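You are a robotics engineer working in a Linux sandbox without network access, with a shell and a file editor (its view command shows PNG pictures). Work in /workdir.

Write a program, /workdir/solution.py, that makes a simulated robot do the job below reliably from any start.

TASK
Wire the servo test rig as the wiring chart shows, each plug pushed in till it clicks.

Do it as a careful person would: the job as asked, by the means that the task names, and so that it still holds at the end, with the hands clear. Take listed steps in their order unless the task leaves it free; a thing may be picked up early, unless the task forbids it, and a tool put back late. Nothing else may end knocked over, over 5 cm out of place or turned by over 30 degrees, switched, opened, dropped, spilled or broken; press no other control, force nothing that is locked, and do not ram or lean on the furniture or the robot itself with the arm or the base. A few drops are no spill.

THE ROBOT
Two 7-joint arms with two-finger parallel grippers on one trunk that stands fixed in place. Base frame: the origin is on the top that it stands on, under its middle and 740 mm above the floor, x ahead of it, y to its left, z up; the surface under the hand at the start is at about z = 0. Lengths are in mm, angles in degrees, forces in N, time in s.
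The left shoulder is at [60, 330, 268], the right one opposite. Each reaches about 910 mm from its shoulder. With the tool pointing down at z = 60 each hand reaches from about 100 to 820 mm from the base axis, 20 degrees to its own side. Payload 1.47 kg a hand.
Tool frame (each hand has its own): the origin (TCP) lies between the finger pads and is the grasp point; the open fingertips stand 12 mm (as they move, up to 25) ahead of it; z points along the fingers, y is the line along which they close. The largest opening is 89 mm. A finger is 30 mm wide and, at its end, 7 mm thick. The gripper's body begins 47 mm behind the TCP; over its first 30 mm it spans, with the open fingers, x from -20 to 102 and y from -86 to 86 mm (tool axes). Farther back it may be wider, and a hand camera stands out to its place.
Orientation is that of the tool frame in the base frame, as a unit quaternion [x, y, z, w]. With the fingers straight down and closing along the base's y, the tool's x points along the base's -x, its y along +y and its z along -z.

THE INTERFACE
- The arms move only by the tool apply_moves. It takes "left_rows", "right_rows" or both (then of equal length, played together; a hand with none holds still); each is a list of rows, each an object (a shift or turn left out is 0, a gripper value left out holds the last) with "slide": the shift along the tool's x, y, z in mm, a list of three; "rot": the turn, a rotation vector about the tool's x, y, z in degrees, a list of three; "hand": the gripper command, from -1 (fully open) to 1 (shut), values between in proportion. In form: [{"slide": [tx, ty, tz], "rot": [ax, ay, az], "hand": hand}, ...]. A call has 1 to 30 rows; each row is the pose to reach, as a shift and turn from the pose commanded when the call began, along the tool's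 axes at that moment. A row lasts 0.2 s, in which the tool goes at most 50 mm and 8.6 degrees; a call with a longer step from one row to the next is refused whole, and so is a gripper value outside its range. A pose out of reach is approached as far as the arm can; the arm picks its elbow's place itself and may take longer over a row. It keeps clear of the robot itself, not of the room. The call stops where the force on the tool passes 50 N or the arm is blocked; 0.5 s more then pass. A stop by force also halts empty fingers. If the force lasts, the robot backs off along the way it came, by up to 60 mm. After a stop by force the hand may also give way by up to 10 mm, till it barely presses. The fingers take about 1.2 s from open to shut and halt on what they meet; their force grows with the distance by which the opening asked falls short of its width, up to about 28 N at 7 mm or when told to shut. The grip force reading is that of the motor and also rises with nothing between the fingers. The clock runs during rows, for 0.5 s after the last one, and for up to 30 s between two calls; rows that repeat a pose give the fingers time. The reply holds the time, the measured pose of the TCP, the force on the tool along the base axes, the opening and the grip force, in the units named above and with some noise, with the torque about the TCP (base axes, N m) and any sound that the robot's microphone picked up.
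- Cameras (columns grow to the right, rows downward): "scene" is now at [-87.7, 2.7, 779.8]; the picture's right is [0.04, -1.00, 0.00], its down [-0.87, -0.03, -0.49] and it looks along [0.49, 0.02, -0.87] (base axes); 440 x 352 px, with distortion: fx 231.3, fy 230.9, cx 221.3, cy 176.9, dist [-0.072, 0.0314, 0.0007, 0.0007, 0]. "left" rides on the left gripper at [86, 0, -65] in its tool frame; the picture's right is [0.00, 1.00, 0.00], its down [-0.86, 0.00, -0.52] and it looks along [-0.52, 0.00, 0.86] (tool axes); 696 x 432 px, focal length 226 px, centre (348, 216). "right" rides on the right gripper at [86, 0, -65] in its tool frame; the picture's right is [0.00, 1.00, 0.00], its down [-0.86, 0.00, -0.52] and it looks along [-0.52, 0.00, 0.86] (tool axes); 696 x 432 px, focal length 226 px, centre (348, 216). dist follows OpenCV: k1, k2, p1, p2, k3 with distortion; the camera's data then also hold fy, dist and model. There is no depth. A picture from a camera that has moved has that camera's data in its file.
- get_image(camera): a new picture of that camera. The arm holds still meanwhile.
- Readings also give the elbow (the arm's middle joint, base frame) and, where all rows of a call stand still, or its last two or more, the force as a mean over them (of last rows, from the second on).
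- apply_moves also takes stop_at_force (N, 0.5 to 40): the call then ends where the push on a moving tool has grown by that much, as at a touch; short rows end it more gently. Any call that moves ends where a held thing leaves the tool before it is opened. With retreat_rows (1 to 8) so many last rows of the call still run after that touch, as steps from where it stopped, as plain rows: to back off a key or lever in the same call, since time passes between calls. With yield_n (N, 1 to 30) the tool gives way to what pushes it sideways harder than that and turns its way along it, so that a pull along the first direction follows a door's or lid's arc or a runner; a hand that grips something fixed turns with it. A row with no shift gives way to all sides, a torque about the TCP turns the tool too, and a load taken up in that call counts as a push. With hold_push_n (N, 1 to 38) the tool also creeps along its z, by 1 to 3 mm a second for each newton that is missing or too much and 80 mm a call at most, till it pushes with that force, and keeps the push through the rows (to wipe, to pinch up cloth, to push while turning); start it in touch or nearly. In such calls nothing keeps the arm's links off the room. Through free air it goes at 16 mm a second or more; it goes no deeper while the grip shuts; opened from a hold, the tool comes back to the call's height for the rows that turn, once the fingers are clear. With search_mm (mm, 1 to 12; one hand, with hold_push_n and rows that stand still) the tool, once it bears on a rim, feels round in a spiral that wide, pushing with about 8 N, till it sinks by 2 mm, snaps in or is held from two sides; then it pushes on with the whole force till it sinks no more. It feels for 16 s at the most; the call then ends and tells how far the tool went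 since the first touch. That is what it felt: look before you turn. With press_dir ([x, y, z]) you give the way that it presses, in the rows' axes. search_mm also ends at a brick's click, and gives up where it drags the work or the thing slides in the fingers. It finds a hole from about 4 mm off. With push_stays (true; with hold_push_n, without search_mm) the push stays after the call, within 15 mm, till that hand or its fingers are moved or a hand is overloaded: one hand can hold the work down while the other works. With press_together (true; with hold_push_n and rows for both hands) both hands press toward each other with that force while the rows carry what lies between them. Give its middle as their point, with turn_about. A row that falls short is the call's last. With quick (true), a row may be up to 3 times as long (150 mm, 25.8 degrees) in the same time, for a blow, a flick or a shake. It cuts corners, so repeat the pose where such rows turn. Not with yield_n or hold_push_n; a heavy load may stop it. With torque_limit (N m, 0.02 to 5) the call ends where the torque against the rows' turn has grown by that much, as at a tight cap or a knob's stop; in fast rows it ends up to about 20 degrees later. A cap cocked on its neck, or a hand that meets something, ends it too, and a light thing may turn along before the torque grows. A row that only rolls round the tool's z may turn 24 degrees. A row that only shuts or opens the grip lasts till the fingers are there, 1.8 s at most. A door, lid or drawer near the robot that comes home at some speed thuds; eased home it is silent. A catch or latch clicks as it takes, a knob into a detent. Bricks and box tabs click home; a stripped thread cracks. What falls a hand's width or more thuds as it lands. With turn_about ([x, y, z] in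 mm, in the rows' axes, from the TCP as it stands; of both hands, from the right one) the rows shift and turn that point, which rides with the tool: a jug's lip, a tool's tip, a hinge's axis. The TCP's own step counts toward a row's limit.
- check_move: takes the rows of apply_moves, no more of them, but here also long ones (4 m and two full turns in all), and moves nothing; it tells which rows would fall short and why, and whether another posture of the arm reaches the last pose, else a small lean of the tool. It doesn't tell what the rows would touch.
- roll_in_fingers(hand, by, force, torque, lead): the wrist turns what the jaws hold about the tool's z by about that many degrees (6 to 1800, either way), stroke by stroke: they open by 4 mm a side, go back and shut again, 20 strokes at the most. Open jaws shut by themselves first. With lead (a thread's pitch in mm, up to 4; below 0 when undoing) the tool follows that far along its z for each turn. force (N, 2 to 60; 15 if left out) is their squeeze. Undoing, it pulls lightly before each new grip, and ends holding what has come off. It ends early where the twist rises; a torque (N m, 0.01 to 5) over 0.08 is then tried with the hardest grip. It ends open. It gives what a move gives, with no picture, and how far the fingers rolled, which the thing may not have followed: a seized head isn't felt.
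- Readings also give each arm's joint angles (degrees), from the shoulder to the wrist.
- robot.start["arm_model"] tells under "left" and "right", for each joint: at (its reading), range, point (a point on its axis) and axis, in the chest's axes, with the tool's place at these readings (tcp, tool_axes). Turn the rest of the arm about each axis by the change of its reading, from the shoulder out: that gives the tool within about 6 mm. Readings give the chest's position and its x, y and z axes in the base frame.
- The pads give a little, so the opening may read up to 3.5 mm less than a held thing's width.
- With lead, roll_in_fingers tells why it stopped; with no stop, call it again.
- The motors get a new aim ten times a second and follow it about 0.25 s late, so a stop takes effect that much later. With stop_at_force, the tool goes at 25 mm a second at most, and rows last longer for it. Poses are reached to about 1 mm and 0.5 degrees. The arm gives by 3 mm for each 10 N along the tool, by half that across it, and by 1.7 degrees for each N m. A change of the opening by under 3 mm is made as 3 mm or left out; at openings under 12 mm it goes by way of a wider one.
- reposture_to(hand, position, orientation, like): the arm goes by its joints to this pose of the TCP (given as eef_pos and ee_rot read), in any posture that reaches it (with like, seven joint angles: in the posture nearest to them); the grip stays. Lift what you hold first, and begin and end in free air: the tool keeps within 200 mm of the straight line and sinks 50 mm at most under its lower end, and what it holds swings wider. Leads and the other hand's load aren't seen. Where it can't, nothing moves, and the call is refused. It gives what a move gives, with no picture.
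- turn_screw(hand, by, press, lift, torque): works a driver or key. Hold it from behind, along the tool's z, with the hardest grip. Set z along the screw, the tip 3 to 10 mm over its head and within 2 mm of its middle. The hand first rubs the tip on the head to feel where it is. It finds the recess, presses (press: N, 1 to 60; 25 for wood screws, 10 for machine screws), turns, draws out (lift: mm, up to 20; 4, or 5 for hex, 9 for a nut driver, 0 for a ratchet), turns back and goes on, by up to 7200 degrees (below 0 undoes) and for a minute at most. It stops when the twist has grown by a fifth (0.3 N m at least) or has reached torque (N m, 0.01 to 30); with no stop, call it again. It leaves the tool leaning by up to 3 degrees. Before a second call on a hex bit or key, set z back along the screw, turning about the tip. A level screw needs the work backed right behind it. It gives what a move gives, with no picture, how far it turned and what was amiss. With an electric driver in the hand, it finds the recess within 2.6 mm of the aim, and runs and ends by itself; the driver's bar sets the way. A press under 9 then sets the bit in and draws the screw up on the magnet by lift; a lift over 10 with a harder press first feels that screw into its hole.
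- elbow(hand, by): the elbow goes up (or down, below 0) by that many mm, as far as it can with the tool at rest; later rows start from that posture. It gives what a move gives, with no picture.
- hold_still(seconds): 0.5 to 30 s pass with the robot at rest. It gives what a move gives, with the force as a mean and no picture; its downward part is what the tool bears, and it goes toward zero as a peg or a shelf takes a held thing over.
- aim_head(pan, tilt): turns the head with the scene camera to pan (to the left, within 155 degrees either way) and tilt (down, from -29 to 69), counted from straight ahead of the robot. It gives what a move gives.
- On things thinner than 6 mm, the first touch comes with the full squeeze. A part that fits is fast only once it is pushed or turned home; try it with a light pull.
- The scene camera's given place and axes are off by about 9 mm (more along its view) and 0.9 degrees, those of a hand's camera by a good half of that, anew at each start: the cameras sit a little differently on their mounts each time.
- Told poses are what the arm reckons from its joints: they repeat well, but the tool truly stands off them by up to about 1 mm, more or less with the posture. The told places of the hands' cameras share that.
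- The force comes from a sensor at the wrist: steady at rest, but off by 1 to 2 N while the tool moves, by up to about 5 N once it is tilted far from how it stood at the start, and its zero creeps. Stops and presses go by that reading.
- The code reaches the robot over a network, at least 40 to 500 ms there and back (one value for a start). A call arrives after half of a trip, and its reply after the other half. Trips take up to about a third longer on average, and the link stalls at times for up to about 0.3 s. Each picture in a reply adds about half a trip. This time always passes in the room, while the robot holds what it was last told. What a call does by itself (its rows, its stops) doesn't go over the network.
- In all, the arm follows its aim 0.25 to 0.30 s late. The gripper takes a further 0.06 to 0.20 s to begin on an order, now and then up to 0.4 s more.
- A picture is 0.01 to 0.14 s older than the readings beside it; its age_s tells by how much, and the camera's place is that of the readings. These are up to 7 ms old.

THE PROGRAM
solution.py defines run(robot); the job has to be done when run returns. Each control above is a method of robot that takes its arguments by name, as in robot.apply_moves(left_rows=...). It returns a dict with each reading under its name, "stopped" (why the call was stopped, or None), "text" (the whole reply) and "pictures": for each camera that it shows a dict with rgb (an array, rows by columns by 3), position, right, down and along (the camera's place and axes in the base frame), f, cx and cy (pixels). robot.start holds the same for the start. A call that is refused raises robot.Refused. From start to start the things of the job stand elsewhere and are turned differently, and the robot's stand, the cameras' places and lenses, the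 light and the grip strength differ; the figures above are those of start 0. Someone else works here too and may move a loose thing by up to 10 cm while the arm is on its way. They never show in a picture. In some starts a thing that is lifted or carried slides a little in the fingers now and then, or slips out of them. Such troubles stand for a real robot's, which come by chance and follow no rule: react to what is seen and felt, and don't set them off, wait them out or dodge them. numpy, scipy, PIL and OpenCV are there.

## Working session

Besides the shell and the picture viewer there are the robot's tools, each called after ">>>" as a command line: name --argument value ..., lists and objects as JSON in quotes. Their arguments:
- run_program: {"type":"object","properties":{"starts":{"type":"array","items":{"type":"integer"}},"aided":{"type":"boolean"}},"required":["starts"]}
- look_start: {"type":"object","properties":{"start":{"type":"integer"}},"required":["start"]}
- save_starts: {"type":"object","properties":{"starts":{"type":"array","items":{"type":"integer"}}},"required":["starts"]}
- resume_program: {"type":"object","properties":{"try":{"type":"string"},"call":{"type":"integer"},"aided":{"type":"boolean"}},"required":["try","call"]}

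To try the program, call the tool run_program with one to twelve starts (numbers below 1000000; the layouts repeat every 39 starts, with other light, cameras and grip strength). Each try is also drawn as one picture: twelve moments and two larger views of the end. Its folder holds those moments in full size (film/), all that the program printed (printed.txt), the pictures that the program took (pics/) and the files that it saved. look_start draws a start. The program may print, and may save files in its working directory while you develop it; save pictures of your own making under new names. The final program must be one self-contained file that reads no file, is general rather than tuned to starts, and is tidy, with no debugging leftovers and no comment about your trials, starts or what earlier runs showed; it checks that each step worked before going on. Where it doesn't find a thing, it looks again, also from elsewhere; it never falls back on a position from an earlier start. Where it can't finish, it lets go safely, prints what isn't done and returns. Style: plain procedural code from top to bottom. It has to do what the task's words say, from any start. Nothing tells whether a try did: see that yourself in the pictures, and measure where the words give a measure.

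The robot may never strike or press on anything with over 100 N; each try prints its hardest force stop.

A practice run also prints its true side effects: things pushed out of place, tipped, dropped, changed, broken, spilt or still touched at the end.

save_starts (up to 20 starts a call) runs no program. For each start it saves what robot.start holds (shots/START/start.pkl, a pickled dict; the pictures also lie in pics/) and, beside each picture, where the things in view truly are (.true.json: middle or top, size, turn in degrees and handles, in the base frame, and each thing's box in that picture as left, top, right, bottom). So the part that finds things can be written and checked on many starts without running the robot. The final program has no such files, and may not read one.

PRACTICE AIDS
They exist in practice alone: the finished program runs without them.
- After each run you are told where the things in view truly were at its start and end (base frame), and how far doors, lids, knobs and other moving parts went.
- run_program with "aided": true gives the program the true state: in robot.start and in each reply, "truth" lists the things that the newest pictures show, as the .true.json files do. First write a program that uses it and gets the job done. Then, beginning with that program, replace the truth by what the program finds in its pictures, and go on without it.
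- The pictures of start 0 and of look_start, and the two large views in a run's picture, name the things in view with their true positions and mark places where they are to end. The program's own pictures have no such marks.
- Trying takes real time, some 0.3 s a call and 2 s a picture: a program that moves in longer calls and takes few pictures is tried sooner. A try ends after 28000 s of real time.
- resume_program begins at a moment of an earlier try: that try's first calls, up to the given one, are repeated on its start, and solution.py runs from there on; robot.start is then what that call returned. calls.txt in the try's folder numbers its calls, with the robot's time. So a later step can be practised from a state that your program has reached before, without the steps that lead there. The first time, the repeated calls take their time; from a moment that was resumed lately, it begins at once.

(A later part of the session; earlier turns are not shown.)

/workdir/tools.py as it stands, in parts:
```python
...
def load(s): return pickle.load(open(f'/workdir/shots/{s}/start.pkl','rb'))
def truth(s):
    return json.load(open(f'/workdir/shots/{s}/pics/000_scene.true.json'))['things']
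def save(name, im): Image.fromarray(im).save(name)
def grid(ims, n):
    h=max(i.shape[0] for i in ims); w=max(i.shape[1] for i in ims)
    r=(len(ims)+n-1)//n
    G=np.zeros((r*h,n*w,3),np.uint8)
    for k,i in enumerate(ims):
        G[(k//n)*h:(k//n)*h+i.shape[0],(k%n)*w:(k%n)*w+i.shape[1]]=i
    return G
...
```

View /workdir/tmp/a.png

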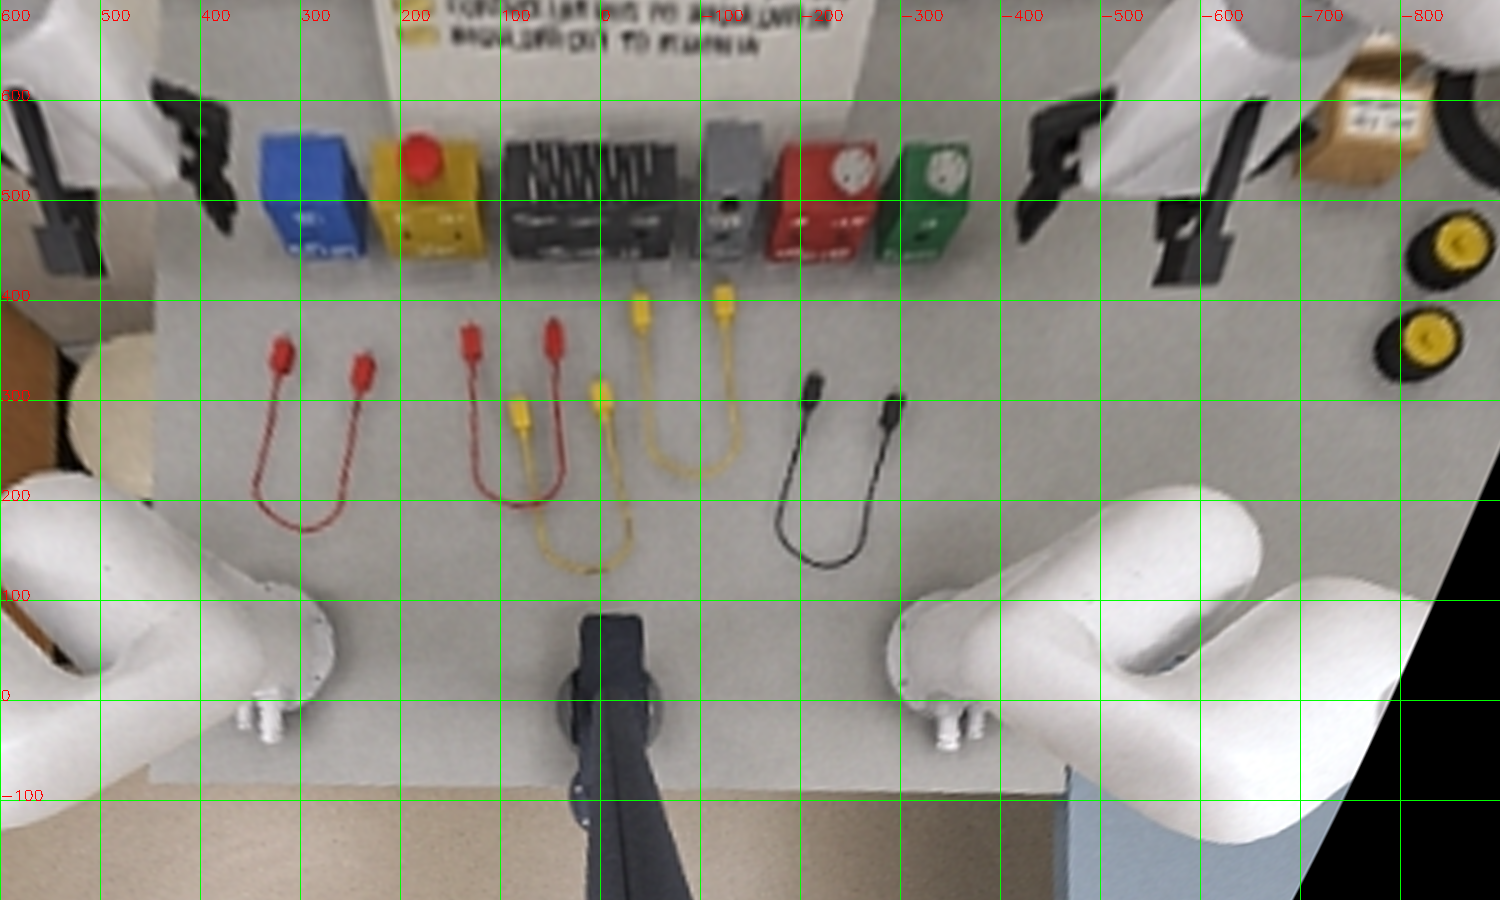

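```bash
cd /workdir; ls; ls runs tmp; cat tools.py; cat base.py; cat exc.py
```

```text
base.py
ex1.py
ex2.py
ex3.py
ex4.py
exc.py
pics
runs
sheet.py
shots
solution.py
start0
tmp
tools.py
runs:
002_start1
004_start0
005_start0
005_start12
005_start14
005_start20
005_start3
005_start31
006_start0
007_start2

tmp:
a.png
b.png
ba1.py
ba2.py
ba3.py
cal.pkl
k.py
m.py
pl1.py
r1.py
scene0.png
scene12.png
scene24.png
scene36.png
import pickle, numpy as np, cv2, json
from PIL import Image
def load(s): return pickle.load(open(f'/workdir/shots/{s}/start.pkl','rb'))
def truth(s):
    return json.load(open(f'/workdir/shots/{s}/pics/000_scene.true.json'))['things']
def save(name, im): Image.fromarray(im).save(name)
def grid(ims, n):
    h=max(i.shape[0] for i in ims); w=max(i.shape[1] for i in ims)
    r=(len(ims)+n-1)//n
    G=np.zeros((r*h,n*w,3),np.uint8)
    for k,i in enumerate(ims):
        G[(k//n)*h:(k//n)*h+i.shape[0],(k%n)*w:(k%n)*w+i.shape[1]]=i
    return G
def proj(p, P):
    P=np.asarray(P,float); d=P-np.asarray(p['position'])
    x=d@np.asarray(p['right']); y=d@np.asarray(p['down']); z=d@np.asarray(p['along'])
    x=x/z; y=y/z
    if 'dist' in p and p['dist'] is not None:
        k1,k2,p1,p2,k3=p['dist']; r2=x*x+y*y; s=1+k1*r2+k2*r2*r2+k3*r2**3
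        x,y=x*s+2*p1*x*y+p2*(r2+2*x*x), y*s+p1*(r2+2*y*y)+2*p2*x*y
    return np.stack([x*p['f']+p['cx'], y*p.get('fy',p['f'])+p['cy']],-1)
def rect(p,o,u,v,nu,nv):
    a,b=np.meshgrid(np.arange(nu),np.arange(nv))
    P=np.asarray(o)+a[...,None]*np.asarray(u)+b[...,None]*np.asarray(v)
    q=proj(p,P).astype(np.float32)
    return cv2.remap(p['rgb'],q[...,0],q[...,1],cv2.INTER_CUBIC)
import numpy as np, cv2, pickle, time
from scipy.spatial.transform import Rotation as Rot
S={}
DOWN=np.diag([-1.,1.,-1.])
OUT=open('log.txt','w')
def say(*a): print(*a,file=OUT,flush=True)
def orient(yaw=0,pitch=0,roll=0):
    return Rot.from_euler('z',yaw,degrees=True).as_matrix()@Rot.from_euler('y',-pitch,degrees=True).as_matrix()@Rot.from_euler('x',roll,degrees=True).as_matrix()@DOWN
def note(r):
    S['r']=r
    return r
def pose(h):
    r=S['r']; return np.array(r[h+'_eef_pos'],float),Rot.from_quat(r[h+'_ee_rot']).as_matrix()
def rows_to(h,p,R,hand=None,step=45,turn=8,hold=0):
    p0,R0=pose(h)
    if R is None: R=R0
    d=R0.T@(np.asarray(p,float)-p0); w=Rot.from_matrix(R0.T@R).as_rotvec(degrees=True)
    n=int(max(1,np.ceil(np.linalg.norm(d)/step),np.ceil(np.linalg.norm(w)/turn)))
    rows=[{'slide':(d*k/n).tolist(),'rot':(w*k/n).tolist()} for k in range(1,n+1)]
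    rows+= [dict(rows[-1]) for _ in range(hold)]
    if hand is not None:
        for r in rows: r['hand']=float(hand)
    return rows
STD=['time','chest','head','left_','right_','left joints','right joints']
def call(h,rows,tag='',**kw):
    r=note(S['robot'].apply_moves(**{h+'_rows':rows[:30]},**kw))
    extra=[l for l in r['text'].split('\n') if not any(l.startswith(s) for s in STD)]
    say(tag,h,'->',r[h+'_eef_pos'],'F',r[h+'_wrist_force'],'M',r[h+'_moment'],'w',r[h+'_gripper_width'],r[h+'_grip_force'],'t',r['time'],r['stopped'] or '',extra or '')
    return r
def move(h,p,R=None,hand=None,step=45,turn=8,hold=0,**kw):
    return call(h,rows_to(h,p,R,hand,step,turn,hold),'move '+str(np.round(p,1)),**kw)
LOG=[]
def snap(h,tag=''):
    note(S['robot'].hold_still(seconds=0.5))
    r=S['robot'].get_image(camera=h)
    p=r['pictures'][h]; S['truth']=r.get('truth')
    LOG.append(dict(tag=tag,cam=h,pic=p,state={k:v for k,v in S['r'].items() if k!='pictures'},reply={k:v for k,v in r.items() if k!='pictures'}))
    return p
def dump(): pickle.dump(LOG,open('log.pkl','wb'))
SY=[278,194,146,73,23,-27,-101,-168,-212,-285]
FRONT={'p':13.7,'b':11.5,'c':14}; NOSE={'p':10.5,'b':14,'c':9.5}
def opening(w): return 1-w/44.5
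def plugs(tag=''):
    snap('scene',tag)
    T=[t for t in S['truth'] if 'plug' in t['name']]
    say('=====',tag,len(T),' '.join('%s(%d,%d,%d|%d,%d)'%(t['name'][0],*t['centre'],t['yaw']+90,t['tilt']) for t in T))
    return T
def grab(h,t):
    k=t['name'][0]; yaw=(t['yaw']+90+180)%360-180
    u=np.array([np.cos(np.radians(yaw)),np.sin(np.radians(yaw)),0])
    g=np.array(t['centre'])+u*(FRONT[k]-18); g[2]=25.5
    move(h,[g[0],g[1],110],orient(yaw),hand=opening(26))
    move(h,g,orient(yaw),step=20,hold=2)
    call(h,[{'hand':1}],'shut')
    return g,yaw
def insert(h,k,y,push=22):
    tgt=np.array([442-18-NOSE[k],y,36+18.5])
    move(h,tgt+[-30,0,15],orient(),step=30,hold=1)
    move(h,tgt+[-3,0,0],orient(),step=15,hold=2)
    call(h,[{}]*5,'search',hold_push_n=push,search_mm=4,press_dir=[-1,0,0]); snap(h,'in')
def release(h):
    call(h,[{'hand':opening(26)}],'open')
    p,R=pose(h); move(h,p+[-3,0,70],R)
def cable(h,p,yaw):
    move(h,[p[0],p[1],110],orient(yaw),hand=opening(20))
    move(h,[p[0],p[1],25],orient(yaw),step=20,hold=2); snap(h,'cable')
    call(h,[{'hand':1}],'shut'); snap(h,'cable')
def apex(a,b):
    yaw=(a['yaw']+b['yaw'])/2+90
    u=np.array([np.cos(np.radians(yaw)),np.sin(np.radians(yaw)),0])
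    return (np.array(a['centre'])+b['centre'])/2-u*150,yaw
```

```bash
cd /workdir; cat tmp/ba2.py; echo ------; cat tmp/ba3.py; echo -----; cat sheet.py; echo ----; cat ex2.py
```

```text
import sys; sys.path.insert(0,'/workdir')
from tools import *
from scipy.spatial.transform import Rotation as Rot
from scipy.optimize import least_squares
np.set_printoptions(suppress=True,linewidth=200,precision=2)
SY=np.array([275,195,150,75,27,-23,-103,-171,-215,-287.])
KIND=['r','r','r','r','f','b','f','b','b','b']
PX=4
def tmpl(kind,blur=0.45):
    n=16; w,h=11,9
    u,v=np.meshgrid((np.arange(2*w*n+1)-w*n)/n,(np.arange(2*h*n+1)-h*n)/n)
    if kind=='r': d=np.hypot(u,v)-3.05
    elif kind=='f': d=np.maximum(abs(u)-6.4,abs(v)-2.6)
    else: d=np.maximum(abs(u)-6.2,abs(v)-4.4)
    hole=(d<0).astype(np.float32); rim=((d>=0)&(d<0.9)).astype(np.float32)
    return [cv2.GaussianBlur(m,(0,0),blur*n)[::n//PX,::n//PX].copy() for m in (hole,rim)]
TM={k:tmpl(k) for k in 'rfb'}
def cam(l,m):
    p=l['pic']; R=np.stack([p['right'],p['down'],p['along']],1)
    u,_,vt=np.linalg.svd(R); R=u@vt
    R2=R@Rot.from_rotvec(m[3:],degrees=True).as_matrix()
    return dict(p,position=p['position']+R@m[:3],right=R2[:,0],down=R2[:,1],along=R2[:,2])
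def detect(p,P,kind,rad):
    w,h=11+rad,9+rad
    c=proj(p,np.array([P+[0,a*13,b*10] for a in (-1,1) for b in (-1,1)]))
    if (P-p['position'])@p['along']<30 or c.min()<2 or c[:,0].max()>693 or c[:,1].max()>429: return None
    im=rect(p,P+[0,w,h],[0,-1/PX,0],[0,0,-1/PX],2*w*PX+1,2*h*PX+1).astype(np.float32)
    g=im.mean(2)
    H,Rm=TM[kind]; A=np.stack([H.ravel()-H.mean(),Rm.ravel()-Rm.mean()],1); Q,Rr=np.linalg.qr(A)
    cs=[cv2.matchTemplate(g,Q[:,i].reshape(H.shape).astype(np.float32),cv2.TM_CCOEFF_NORMED) for i in (0,1)]
    co=np.einsum('ij,jab->iab',np.linalg.inv(Rr),np.array(cs))
    sc=(cs[0]**2+cs[1]**2)*(co[1]>co[0])
    j,i=np.unravel_index(sc.argmax(),sc.shape)
    if not(0<i<sc.shape[1]-1 and 0<j<sc.shape[0]-1): return None
    di=0.5*(sc[j,i-1]-sc[j,i+1])/(sc[j,i-1]-2*sc[j,i]+sc[j,i+1]); dj=0.5*(sc[j-1,i]-sc[j+1,i])/(sc[j-1,i]-2*sc[j,i]+sc[j+1,i])
    Q=P+[0,rad-(i+di)/PX,rad-(j+dj)/PX]
    return proj(p,Q),sc[j,i]
def solve(Ls,y0):
    m=np.zeros(6); P=np.stack([np.full(10,443.),SY+y0,np.full(10,35.)],1); P0=P.copy()
    for rad in (14,6,3):
        obs=[]
        for a,l in enumerate(Ls):
            p=cam(l,m)
            for k in range(10):
                if abs(P[k,1]-p['position'][1])>150: continue
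                d=detect(p,P[k],KIND[k],rad)
                if d and d[1]>0.5: obs.append((a,k,d[0],d[1]))
        ai=np.array([o[0] for o in obs]); ki=np.array([o[1] for o in obs]); uv=np.array([o[2] for o in obs])
        def res(x):
            P=x[6:].reshape(10,3); r=np.zeros((len(obs),2))
            for a in set(ai): r[ai==a]=proj(cam(Ls[a],x[:6]),P[ki[ai==a]])-uv[ai==a]
            return np.r_[r.ravel(),(P-P0).ravel()*0.002]
        s=least_squares(res,np.r_[m,P.ravel()],loss='soft_l1',f_scale=0.3)
        m=s.x[:6]; P=s.x[6:].reshape(10,3)
    r=s.fun[:-30].reshape(-1,2)
    return m,P,obs,r
if __name__=='__main__':
  out={}
  for st in (0,3,12,14,20,31):
    L=pickle.load(open(f'runs/005_start{st}/log.pkl','rb'))
    y0=[t for t in truth(st) if 'chart' in t['name']][0]['centre'][1]
    for h in ('left','right'):
        Ls=[l for l in L if l['cam']==h and l['tag']=='cal']
        m,P,obs,r=solve(Ls,y0)
        seen=np.bincount([o[1] for o in obs],minlength=10)>=4
        mo=[]
        for l in Ls:
            R=Rot.from_quat(l['state'][h+'_ee_rot']).as_matrix(); mo.append(R.T@(l['pic']['position']-l['state'][h+'_eef_pos']))
        print(st,h,'m',m,'n',len(obs),'rms',np.sqrt((r**2).mean(0)),'med',np.median(abs(r)).round(2),'mount',np.mean(mo,0),np.std(mo,0))
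        print('   x',P[seen,0],'\n   y',P[seen,1]-round(y0/50)*50,'\n   z',P[seen,2])
        out[st,h]=(m,P)
  pickle.dump(out,open('tmp/cal.pkl','wb'))
------
import sys; sys.path.insert(0,'/workdir/tmp')
import ba2
from ba2 import *
a=np.radians(31.1)
NOM=np.array([[0,1,0],[-np.cos(a),0,-np.sin(a)],[-np.sin(a),0,np.cos(a)]]).T
def toolR(l):
    p=l['pic']; R=np.stack([p['right'],p['down'],p['along']],1)
    u,_,vt=np.linalg.svd(R); return u@vt@NOM.T
def cam(l,m):
    p=l['pic']; Rt=l.setdefault('Rt',None)
    if Rt is None: Rt=l['Rt']=toolR(l)
    R2=Rt@Rot.from_rotvec(m[3:],degrees=True).as_matrix()@NOM
    return dict(p,position=np.array(l['state'][l['cam']+'_eef_pos'])+Rt@(m[:3]+[86,0,-65]),right=R2[:,0],down=R2[:,1],along=R2[:,2])
def toolcam(l,m):
    R2=Rot.from_rotvec(m[3:],degrees=True).as_matrix()@NOM
    return dict(l['pic'],position=(m[:3]+[86,0,-65]),right=R2[:,0],down=R2[:,1],along=R2[:,2])
ba2.cam=cam
ba2.SY[:]=[278,194,146,73,23,-27,-101,-168,-212,-285]
if __name__=='__main__':
  out={}; ims=[]; ang=[]
  for st in (0,3,12,14,20,31):
    L=pickle.load(open(f'runs/005_start{st}/log.pkl','rb'))
    y0=round([t for t in truth(st) if 'chart' in t['name']][0]['centre'][1]/50)*50
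    for h in ('left','right'):
        Ls=[l for l in L if l['cam']==h and l['tag']=='cal']
        m,P,obs,r=solve(Ls,y0)
        seen=np.bincount([o[1] for o in obs],minlength=10)>=4
        ang+=[Rot.from_matrix(Rot.from_quat(l['state'][h+'_ee_rot']).as_matrix().T@toolR(l)).as_rotvec(degrees=True) for l in Ls]
        print(st,h,'m',m,'n',len(obs),'rms',np.sqrt((r**2).mean(0)),'med',np.median(abs(r)).round(2),'mean',(P-np.stack([np.full(10,443.),ba2.SY+y0,np.full(10,36.)],1))[seen].mean(0))
        out[st,h]=(m,P)
        l=[l for l in L if l['cam']==h and l['tag']=='grip'][1]
        im=rect(toolcam(l,m),[15,30,-40],[0,-1/6,0],[0,0,1/6],360,420)
        im=np.clip(im.astype(float)*2,0,255).astype(np.uint8)
        w=l['state'][h+'_gripper_width']
        for y in (0,w/2,-w/2): cv2.line(im,(int((30-y)*6),0),(int((30-y)*6),420),(0,255,0))
        for z in (0,20,25): cv2.line(im,(0,(40+z)*6),(360,(40+z)*6),(0,255,0))
        ims.append(im)
  print(np.mean(ang,0),np.std(ang,0))
  pickle.dump(out,open('tmp/cal.pkl','wb'))
  save('tmp/a.png',grid(ims,4))
-----
import sys
from tools import *
run=sys.argv[1]; sel=eval(sys.argv[2]); n=int(sys.argv[3]); sc=float(sys.argv[4]) if len(sys.argv)>4 else 1
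L=pickle.load(open(f'runs/{run}/log.pkl','rb'))
ims=[]
for i,l in enumerate(L):
    if (callable(sel) and not sel(i,l)) or (not callable(sel) and i not in sel): continue
    im=l['pic']['rgb']
    if l['cam']!='scene': im=im[::-1,::-1]
    if len(sys.argv)>5: im=im[eval('np.s_['+sys.argv[5]+']')]
    im=cv2.resize(im,None,fx=sc,fy=sc,interpolation=cv2.INTER_CUBIC if sc>1 else cv2.INTER_AREA).copy()
    cv2.putText(im,'%d %s'%(i,l['tag']),(5,im.shape[0]-8),0,0.6,(0,255,0),2); ims.append(im)
save('tmp/a.png',grid(ims,n))
----
def run(robot):
    S['robot']=robot; note(robot.start)
    y0=[t for t in robot.start['truth'] if 'chart' in t['name']][0]['centre'][1]
    snap('left','start'); snap('right','start')
    move('left',[330,y0+330,220],orient(),hold=2); move('right',[330,y0-330,220],orient(),hold=2)
    snap('scene','clear')
    for h,sg in (('left',1),('right',-1)):
        for (x,y,z,yaw,pitch) in [(350,250,170,0,0),(350,100,170,0,0),(330,0,170,0,0),(400,0,110,0,30),(400,80,110,0,30),(400,160,110,0,30),(400,240,110,0,30),(390,240,110,25,20),(390,140,110,25,20),(390,60,110,25,20),(390,60,110,-25,20),(390,140,110,-25,20),(390,240,110,-25,20),(395,240,60,0,0),(395,160,60,0,0),(395,80,60,0,0),(395,0,60,0,0),(350,0,120,0,0),(350,160,120,0,0)]:
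            r=move(h,[x,y0+sg*y,z],orient(yaw,pitch),hold=2)
            a=np.array(r[h+'_eef_pos'])
            r=note(robot.hold_still(seconds=0.5)); print('    settle',np.round(r[h+'_eef_pos']-a,1))
            snap(h,'cal')
        move(h,[330,y0+sg*330,220],orient(),hold=2)
        snap(h,'open')
        for g in (0.3,0.6,1):
            move(h,[330,y0+sg*330,220],orient(),hand=g,hold=8)
            snap(h,'grip')
    dump()
```

```bash
cd /workdir; python3 -c "
from tools import *
ims=[]
for s in range(0,12):
    im=load(s)['pictures']['scene']['rgb']; ims.append(im)
save('tmp/a.png',grid(ims,4))
"; python3 - <<'E'
from tools import *
for t in truth(0): print(t)
print(load(0).keys())
E
```

```text
{'name': 'power lead', 'centre': [257.0, 71.0, 3.0], 'corners': [[221.0, 113.0, 2.0], [204.0, 48.0, 2.0], [323.0, 15.0, 7.0], [341.0, 93.0, 7.0]], 'top_z': 7.0, 'box': [188, 181, 219, 218]}
{'name': 'power plug', 'centre': [363.0, 88.0, 7.0], 'size': [17.0, 14.0, 48.0], 'yaw': -103.0, 'tilt': 90, 'foot_top_z': [0.0, 14.0], 'box': [197, 171, 203, 181]}
{'name': 'power plug', 'centre': [345.0, 10.0, 7.0], 'size': [17.0, 14.0, 48.0], 'yaw': -103.0, 'tilt': 90, 'foot_top_z': [0.0, 14.0], 'box': [217, 175, 223, 186]}
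{'name': 'bus lead', 'centre': [233.0, 224.0, 4.0], 'corners': [[210.0, 272.0, 3.0], [173.0, 215.0, 2.0], [280.0, 154.0, 7.0], [323.0, 223.0, 9.0]], 'top_z': 9.0, 'box': [144, 184, 180, 224]}
{'name': 'bus plug', 'centre': [343.0, 212.0, 8.0], 'size': [17.0, 14.0, 51.0], 'yaw': -119.0, 'tilt': 87, 'foot_top_z': [-1.0, 16.0], 'box': [162, 174, 171, 184]}
{'name': 'bus plug', 'centre': [301.0, 143.0, 7.0], 'size': [17.0, 14.0, 51.0], 'yaw': -117.0, 'tilt': 90, 'foot_top_z': [0.0, 14.0], 'box': [179, 184, 188, 196]}
{'name': 'camera lead', 'centre': [216.0, -237.0, 3.0], 'corners': [[271.0, -169.0, 7.0], [162.0, -225.0, 2.0], [182.0, -285.0, 2.0], [303.0, -242.0, 7.0]], 'top_z': 7.0, 'box': [268, 192, 305, 232]}
{'name': 'camera plug', 'centre': [291.0, -160.0, 7.0], 'size': [17.0, 14.0, 47.0], 'yaw': -66.0, 'tilt': 90, 'foot_top_z': [0.0, 14.0], 'box': [262, 189, 269, 201]}
{'name': 'camera plug', 'centre': [323.0, -234.0, 7.0], 'size': [17.0, 14.0, 47.0], 'yaw': -66.0, 'tilt': 90, 'foot_top_z': [0.0, 14.0], 'box': [280, 182, 289, 193]}
{'name': 'power lead', 'centre': [228.0, 240.0, 5.0], 'corners': [[245.0, 319.0, 7.0], [169.0, 235.0, 6.0], [217.0, 186.0, 6.0], [325.0, 264.0, 7.0]], 'top_z': 7.0, 'box': [133, 184, 170, 225]}
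{'name': 'power plug', 'centre': [262.0, 333.0, 7.0], 'size': [17.0, 14.0, 48.0], 'yaw': -50.0, 'tilt': 90, 'foot_top_z': [0.0, 14.0], 'box': [127, 194, 135, 203]}
{'name': 'power plug', 'centre': [344.0, 275.0, 7.0], 'size': [17.0, 14.0, 48.0], 'yaw': -60.0, 'tilt': 90, 'foot_top_z': [0.0, 14.0], 'box': [147, 174, 154, 184]}
{'name': 'bus lead', 'centre': [290.0, -72.0, 3.0], 'corners': [[253.0, -32.0, 2.0], [237.0, -99.0, 2.0], [363.0, -120.0, 7.0], [371.0, -40.0, 7.0]], 'top_z': 7.0, 'box': [229, 175, 254, 211]}
{'name': 'bus plug', 'centre': [394.0, -42.0, 7.0], 'size': [17.0, 14.0, 51.0], 'yaw': -96.0, 'tilt': 90, 'foot_top_z': [0.0, 14.0], 'box': [231, 164, 237, 176]}
{'name': 'bus plug', 'centre': [387.0, -122.0, 7.0], 'size': [17.0, 14.0, 51.0], 'yaw': -96.0, 'tilt': 90, 'foot_top_z': [0.0, 14.0], 'box': [252, 166, 257, 178]}
{'name': 'wiring chart', 'centre': [625.0, 50.0, 133.0], 'size': [420.0, 193.0, 265.0], 'yaw': -90.0, 'tilt': 0, 'foot_top_z': [0.0, 265.0], 'box': [152, 63, 266, 143]}
dict_keys(['stopped', 'text', 'time', 'left_eef_pos', 'left_ee_rot', 'left_wrist_force', 'left_moment', 'left_gripper_width', 'left_grip_force', 'left_joint angles', 'left_elbow', 'right_eef_pos', 'right_ee_rot', 'right_wrist_force', 'right_moment', 'right_gripper_width', 'right_grip_force', 'right_joint angles', 'right_elbow', 'chest position', 'chest axes', 'head pan, tilt', 'pictures', 'arm_model'])
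```

View /workdir/tmp/a.png

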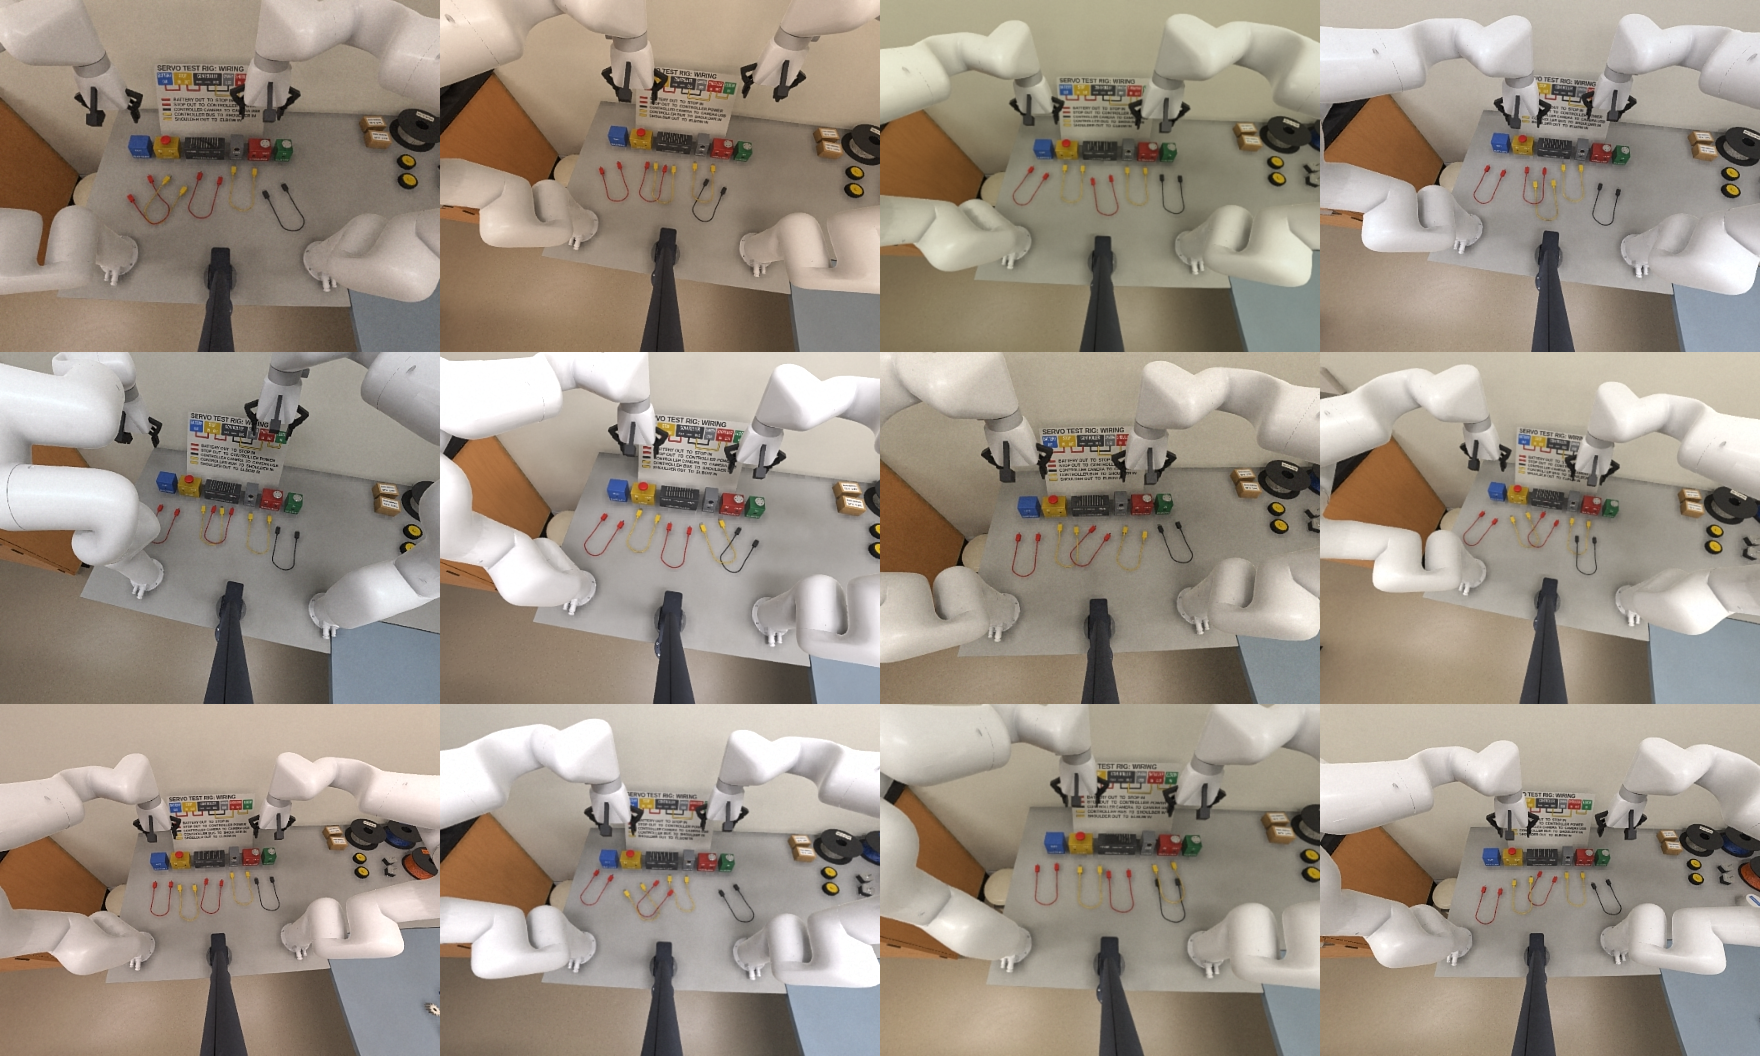

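```bash
cd /workdir; python3 - <<'E'
import pickle
L=pickle.load(open('runs/006_start0/log.pkl','rb'))
print([(i,l['cam'][0],l['tag']) for i,l in enumerate(L)])
E
python3 sheet.py 005_start0 "[3,4,5,16,20,21]" 3 1; cp tmp/a.png tmp/b.png;  python3 sheet.py 006_start0 "lambda i,l:l['cam']=='scene'" 4 2 "130:260,110:340"
```

```text
[(0, 's', 'scene'), (1, 'l', 'above'), (2, 'l', 'down'), (3, 'l', 'shut'), (4, 'l', 'lift'), (5, 'l', 'near'), (6, 'l', 'pre'), (7, 'l', 'in'), (8, 'l', 'out'), (9, 's', 'scene'), (10, 'l', 'above'), (11, 'l', 'down'), (12, 'l', 'shut'), (13, 'l', 'lift'), (14, 'l', 'near'), (15, 'l', 'pre'), (16, 'l', 'in'), (17, 'l', 'out'), (18, 's', 'scene'), (19, 'l', 'above'), (20, 'l', 'down'), (21, 'l', 'shut'), (22, 'l', 'lift'), (23, 'l', 'near'), (24, 'l', 'pre'), (25, 'l', 'in'), (26, 'l', 'out'), (27, 's', 'scene'), (28, 'l', 'above'), (29, 'l', 'down'), (30, 'l', 'shut'), (31, 'l', 'lift'), (32, 'l', 'near'), (33, 'l', 'pre'), (34, 'l', 'in'), (35, 'l', 'out'), (36, 's', 'scene'), (37, 'r', 'above'), (38, 'r', 'down'), (39, 'r', 'shut'), (40, 'r', 'lift'), (41, 'r', 'near'), (42, 'r', 'pre'), (43, 'r', 'in'), (44, 'r', 'out'), (45, 's', 'scene'), (46, 'r', 'above'), (47, 'r', 'down'), (48, 'r', 'shut'), (49, 'r', 'lift'), (50, 'r', 'near'), (51, 'r', 'pre'), (52, 'r', 'in'), (53, 'r', 'out'), (54, 's', 'scene'), (55, 'l', 'above'), (56, 'l', 'down'), (57, 'l', 'shut'), (58, 'l', 'lift'), (59, 'l', 'near'), (60, 'l', 'pre'), (61, 'l', 'in'), (62, 'l', 'out'), (63, 's', 'scene'), (64, 'l', 'above'), (65, 'l', 'down'), (66, 'l', 'shut'), (67, 'l', 'lift'), (68, 'l', 'near'), (69, 'l', 'pre'), (70, 'l', 'in'), (71, 'l', 'out'), (72, 's', 'scene'), (73, 'r', 'above'), (74, 'r', 'down'), (75, 'r', 'shut'), (76, 'r', 'lift'), (77, 'r', 'near'), (78, 'r',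 'pre'), (79, 'r', 'in'), (80, 'r', 'out'), (81, 's', 'scene'), (82, 'r', 'above'), (83, 'r', 'down'), (84, 'r', 'shut'), (85, 'r', 'lift'), (86, 'r', 'near'), (87, 'r', 'pre'), (88, 'r', 'in'), (89, 'r', 'out'), (90, 's', 'scene')]
```

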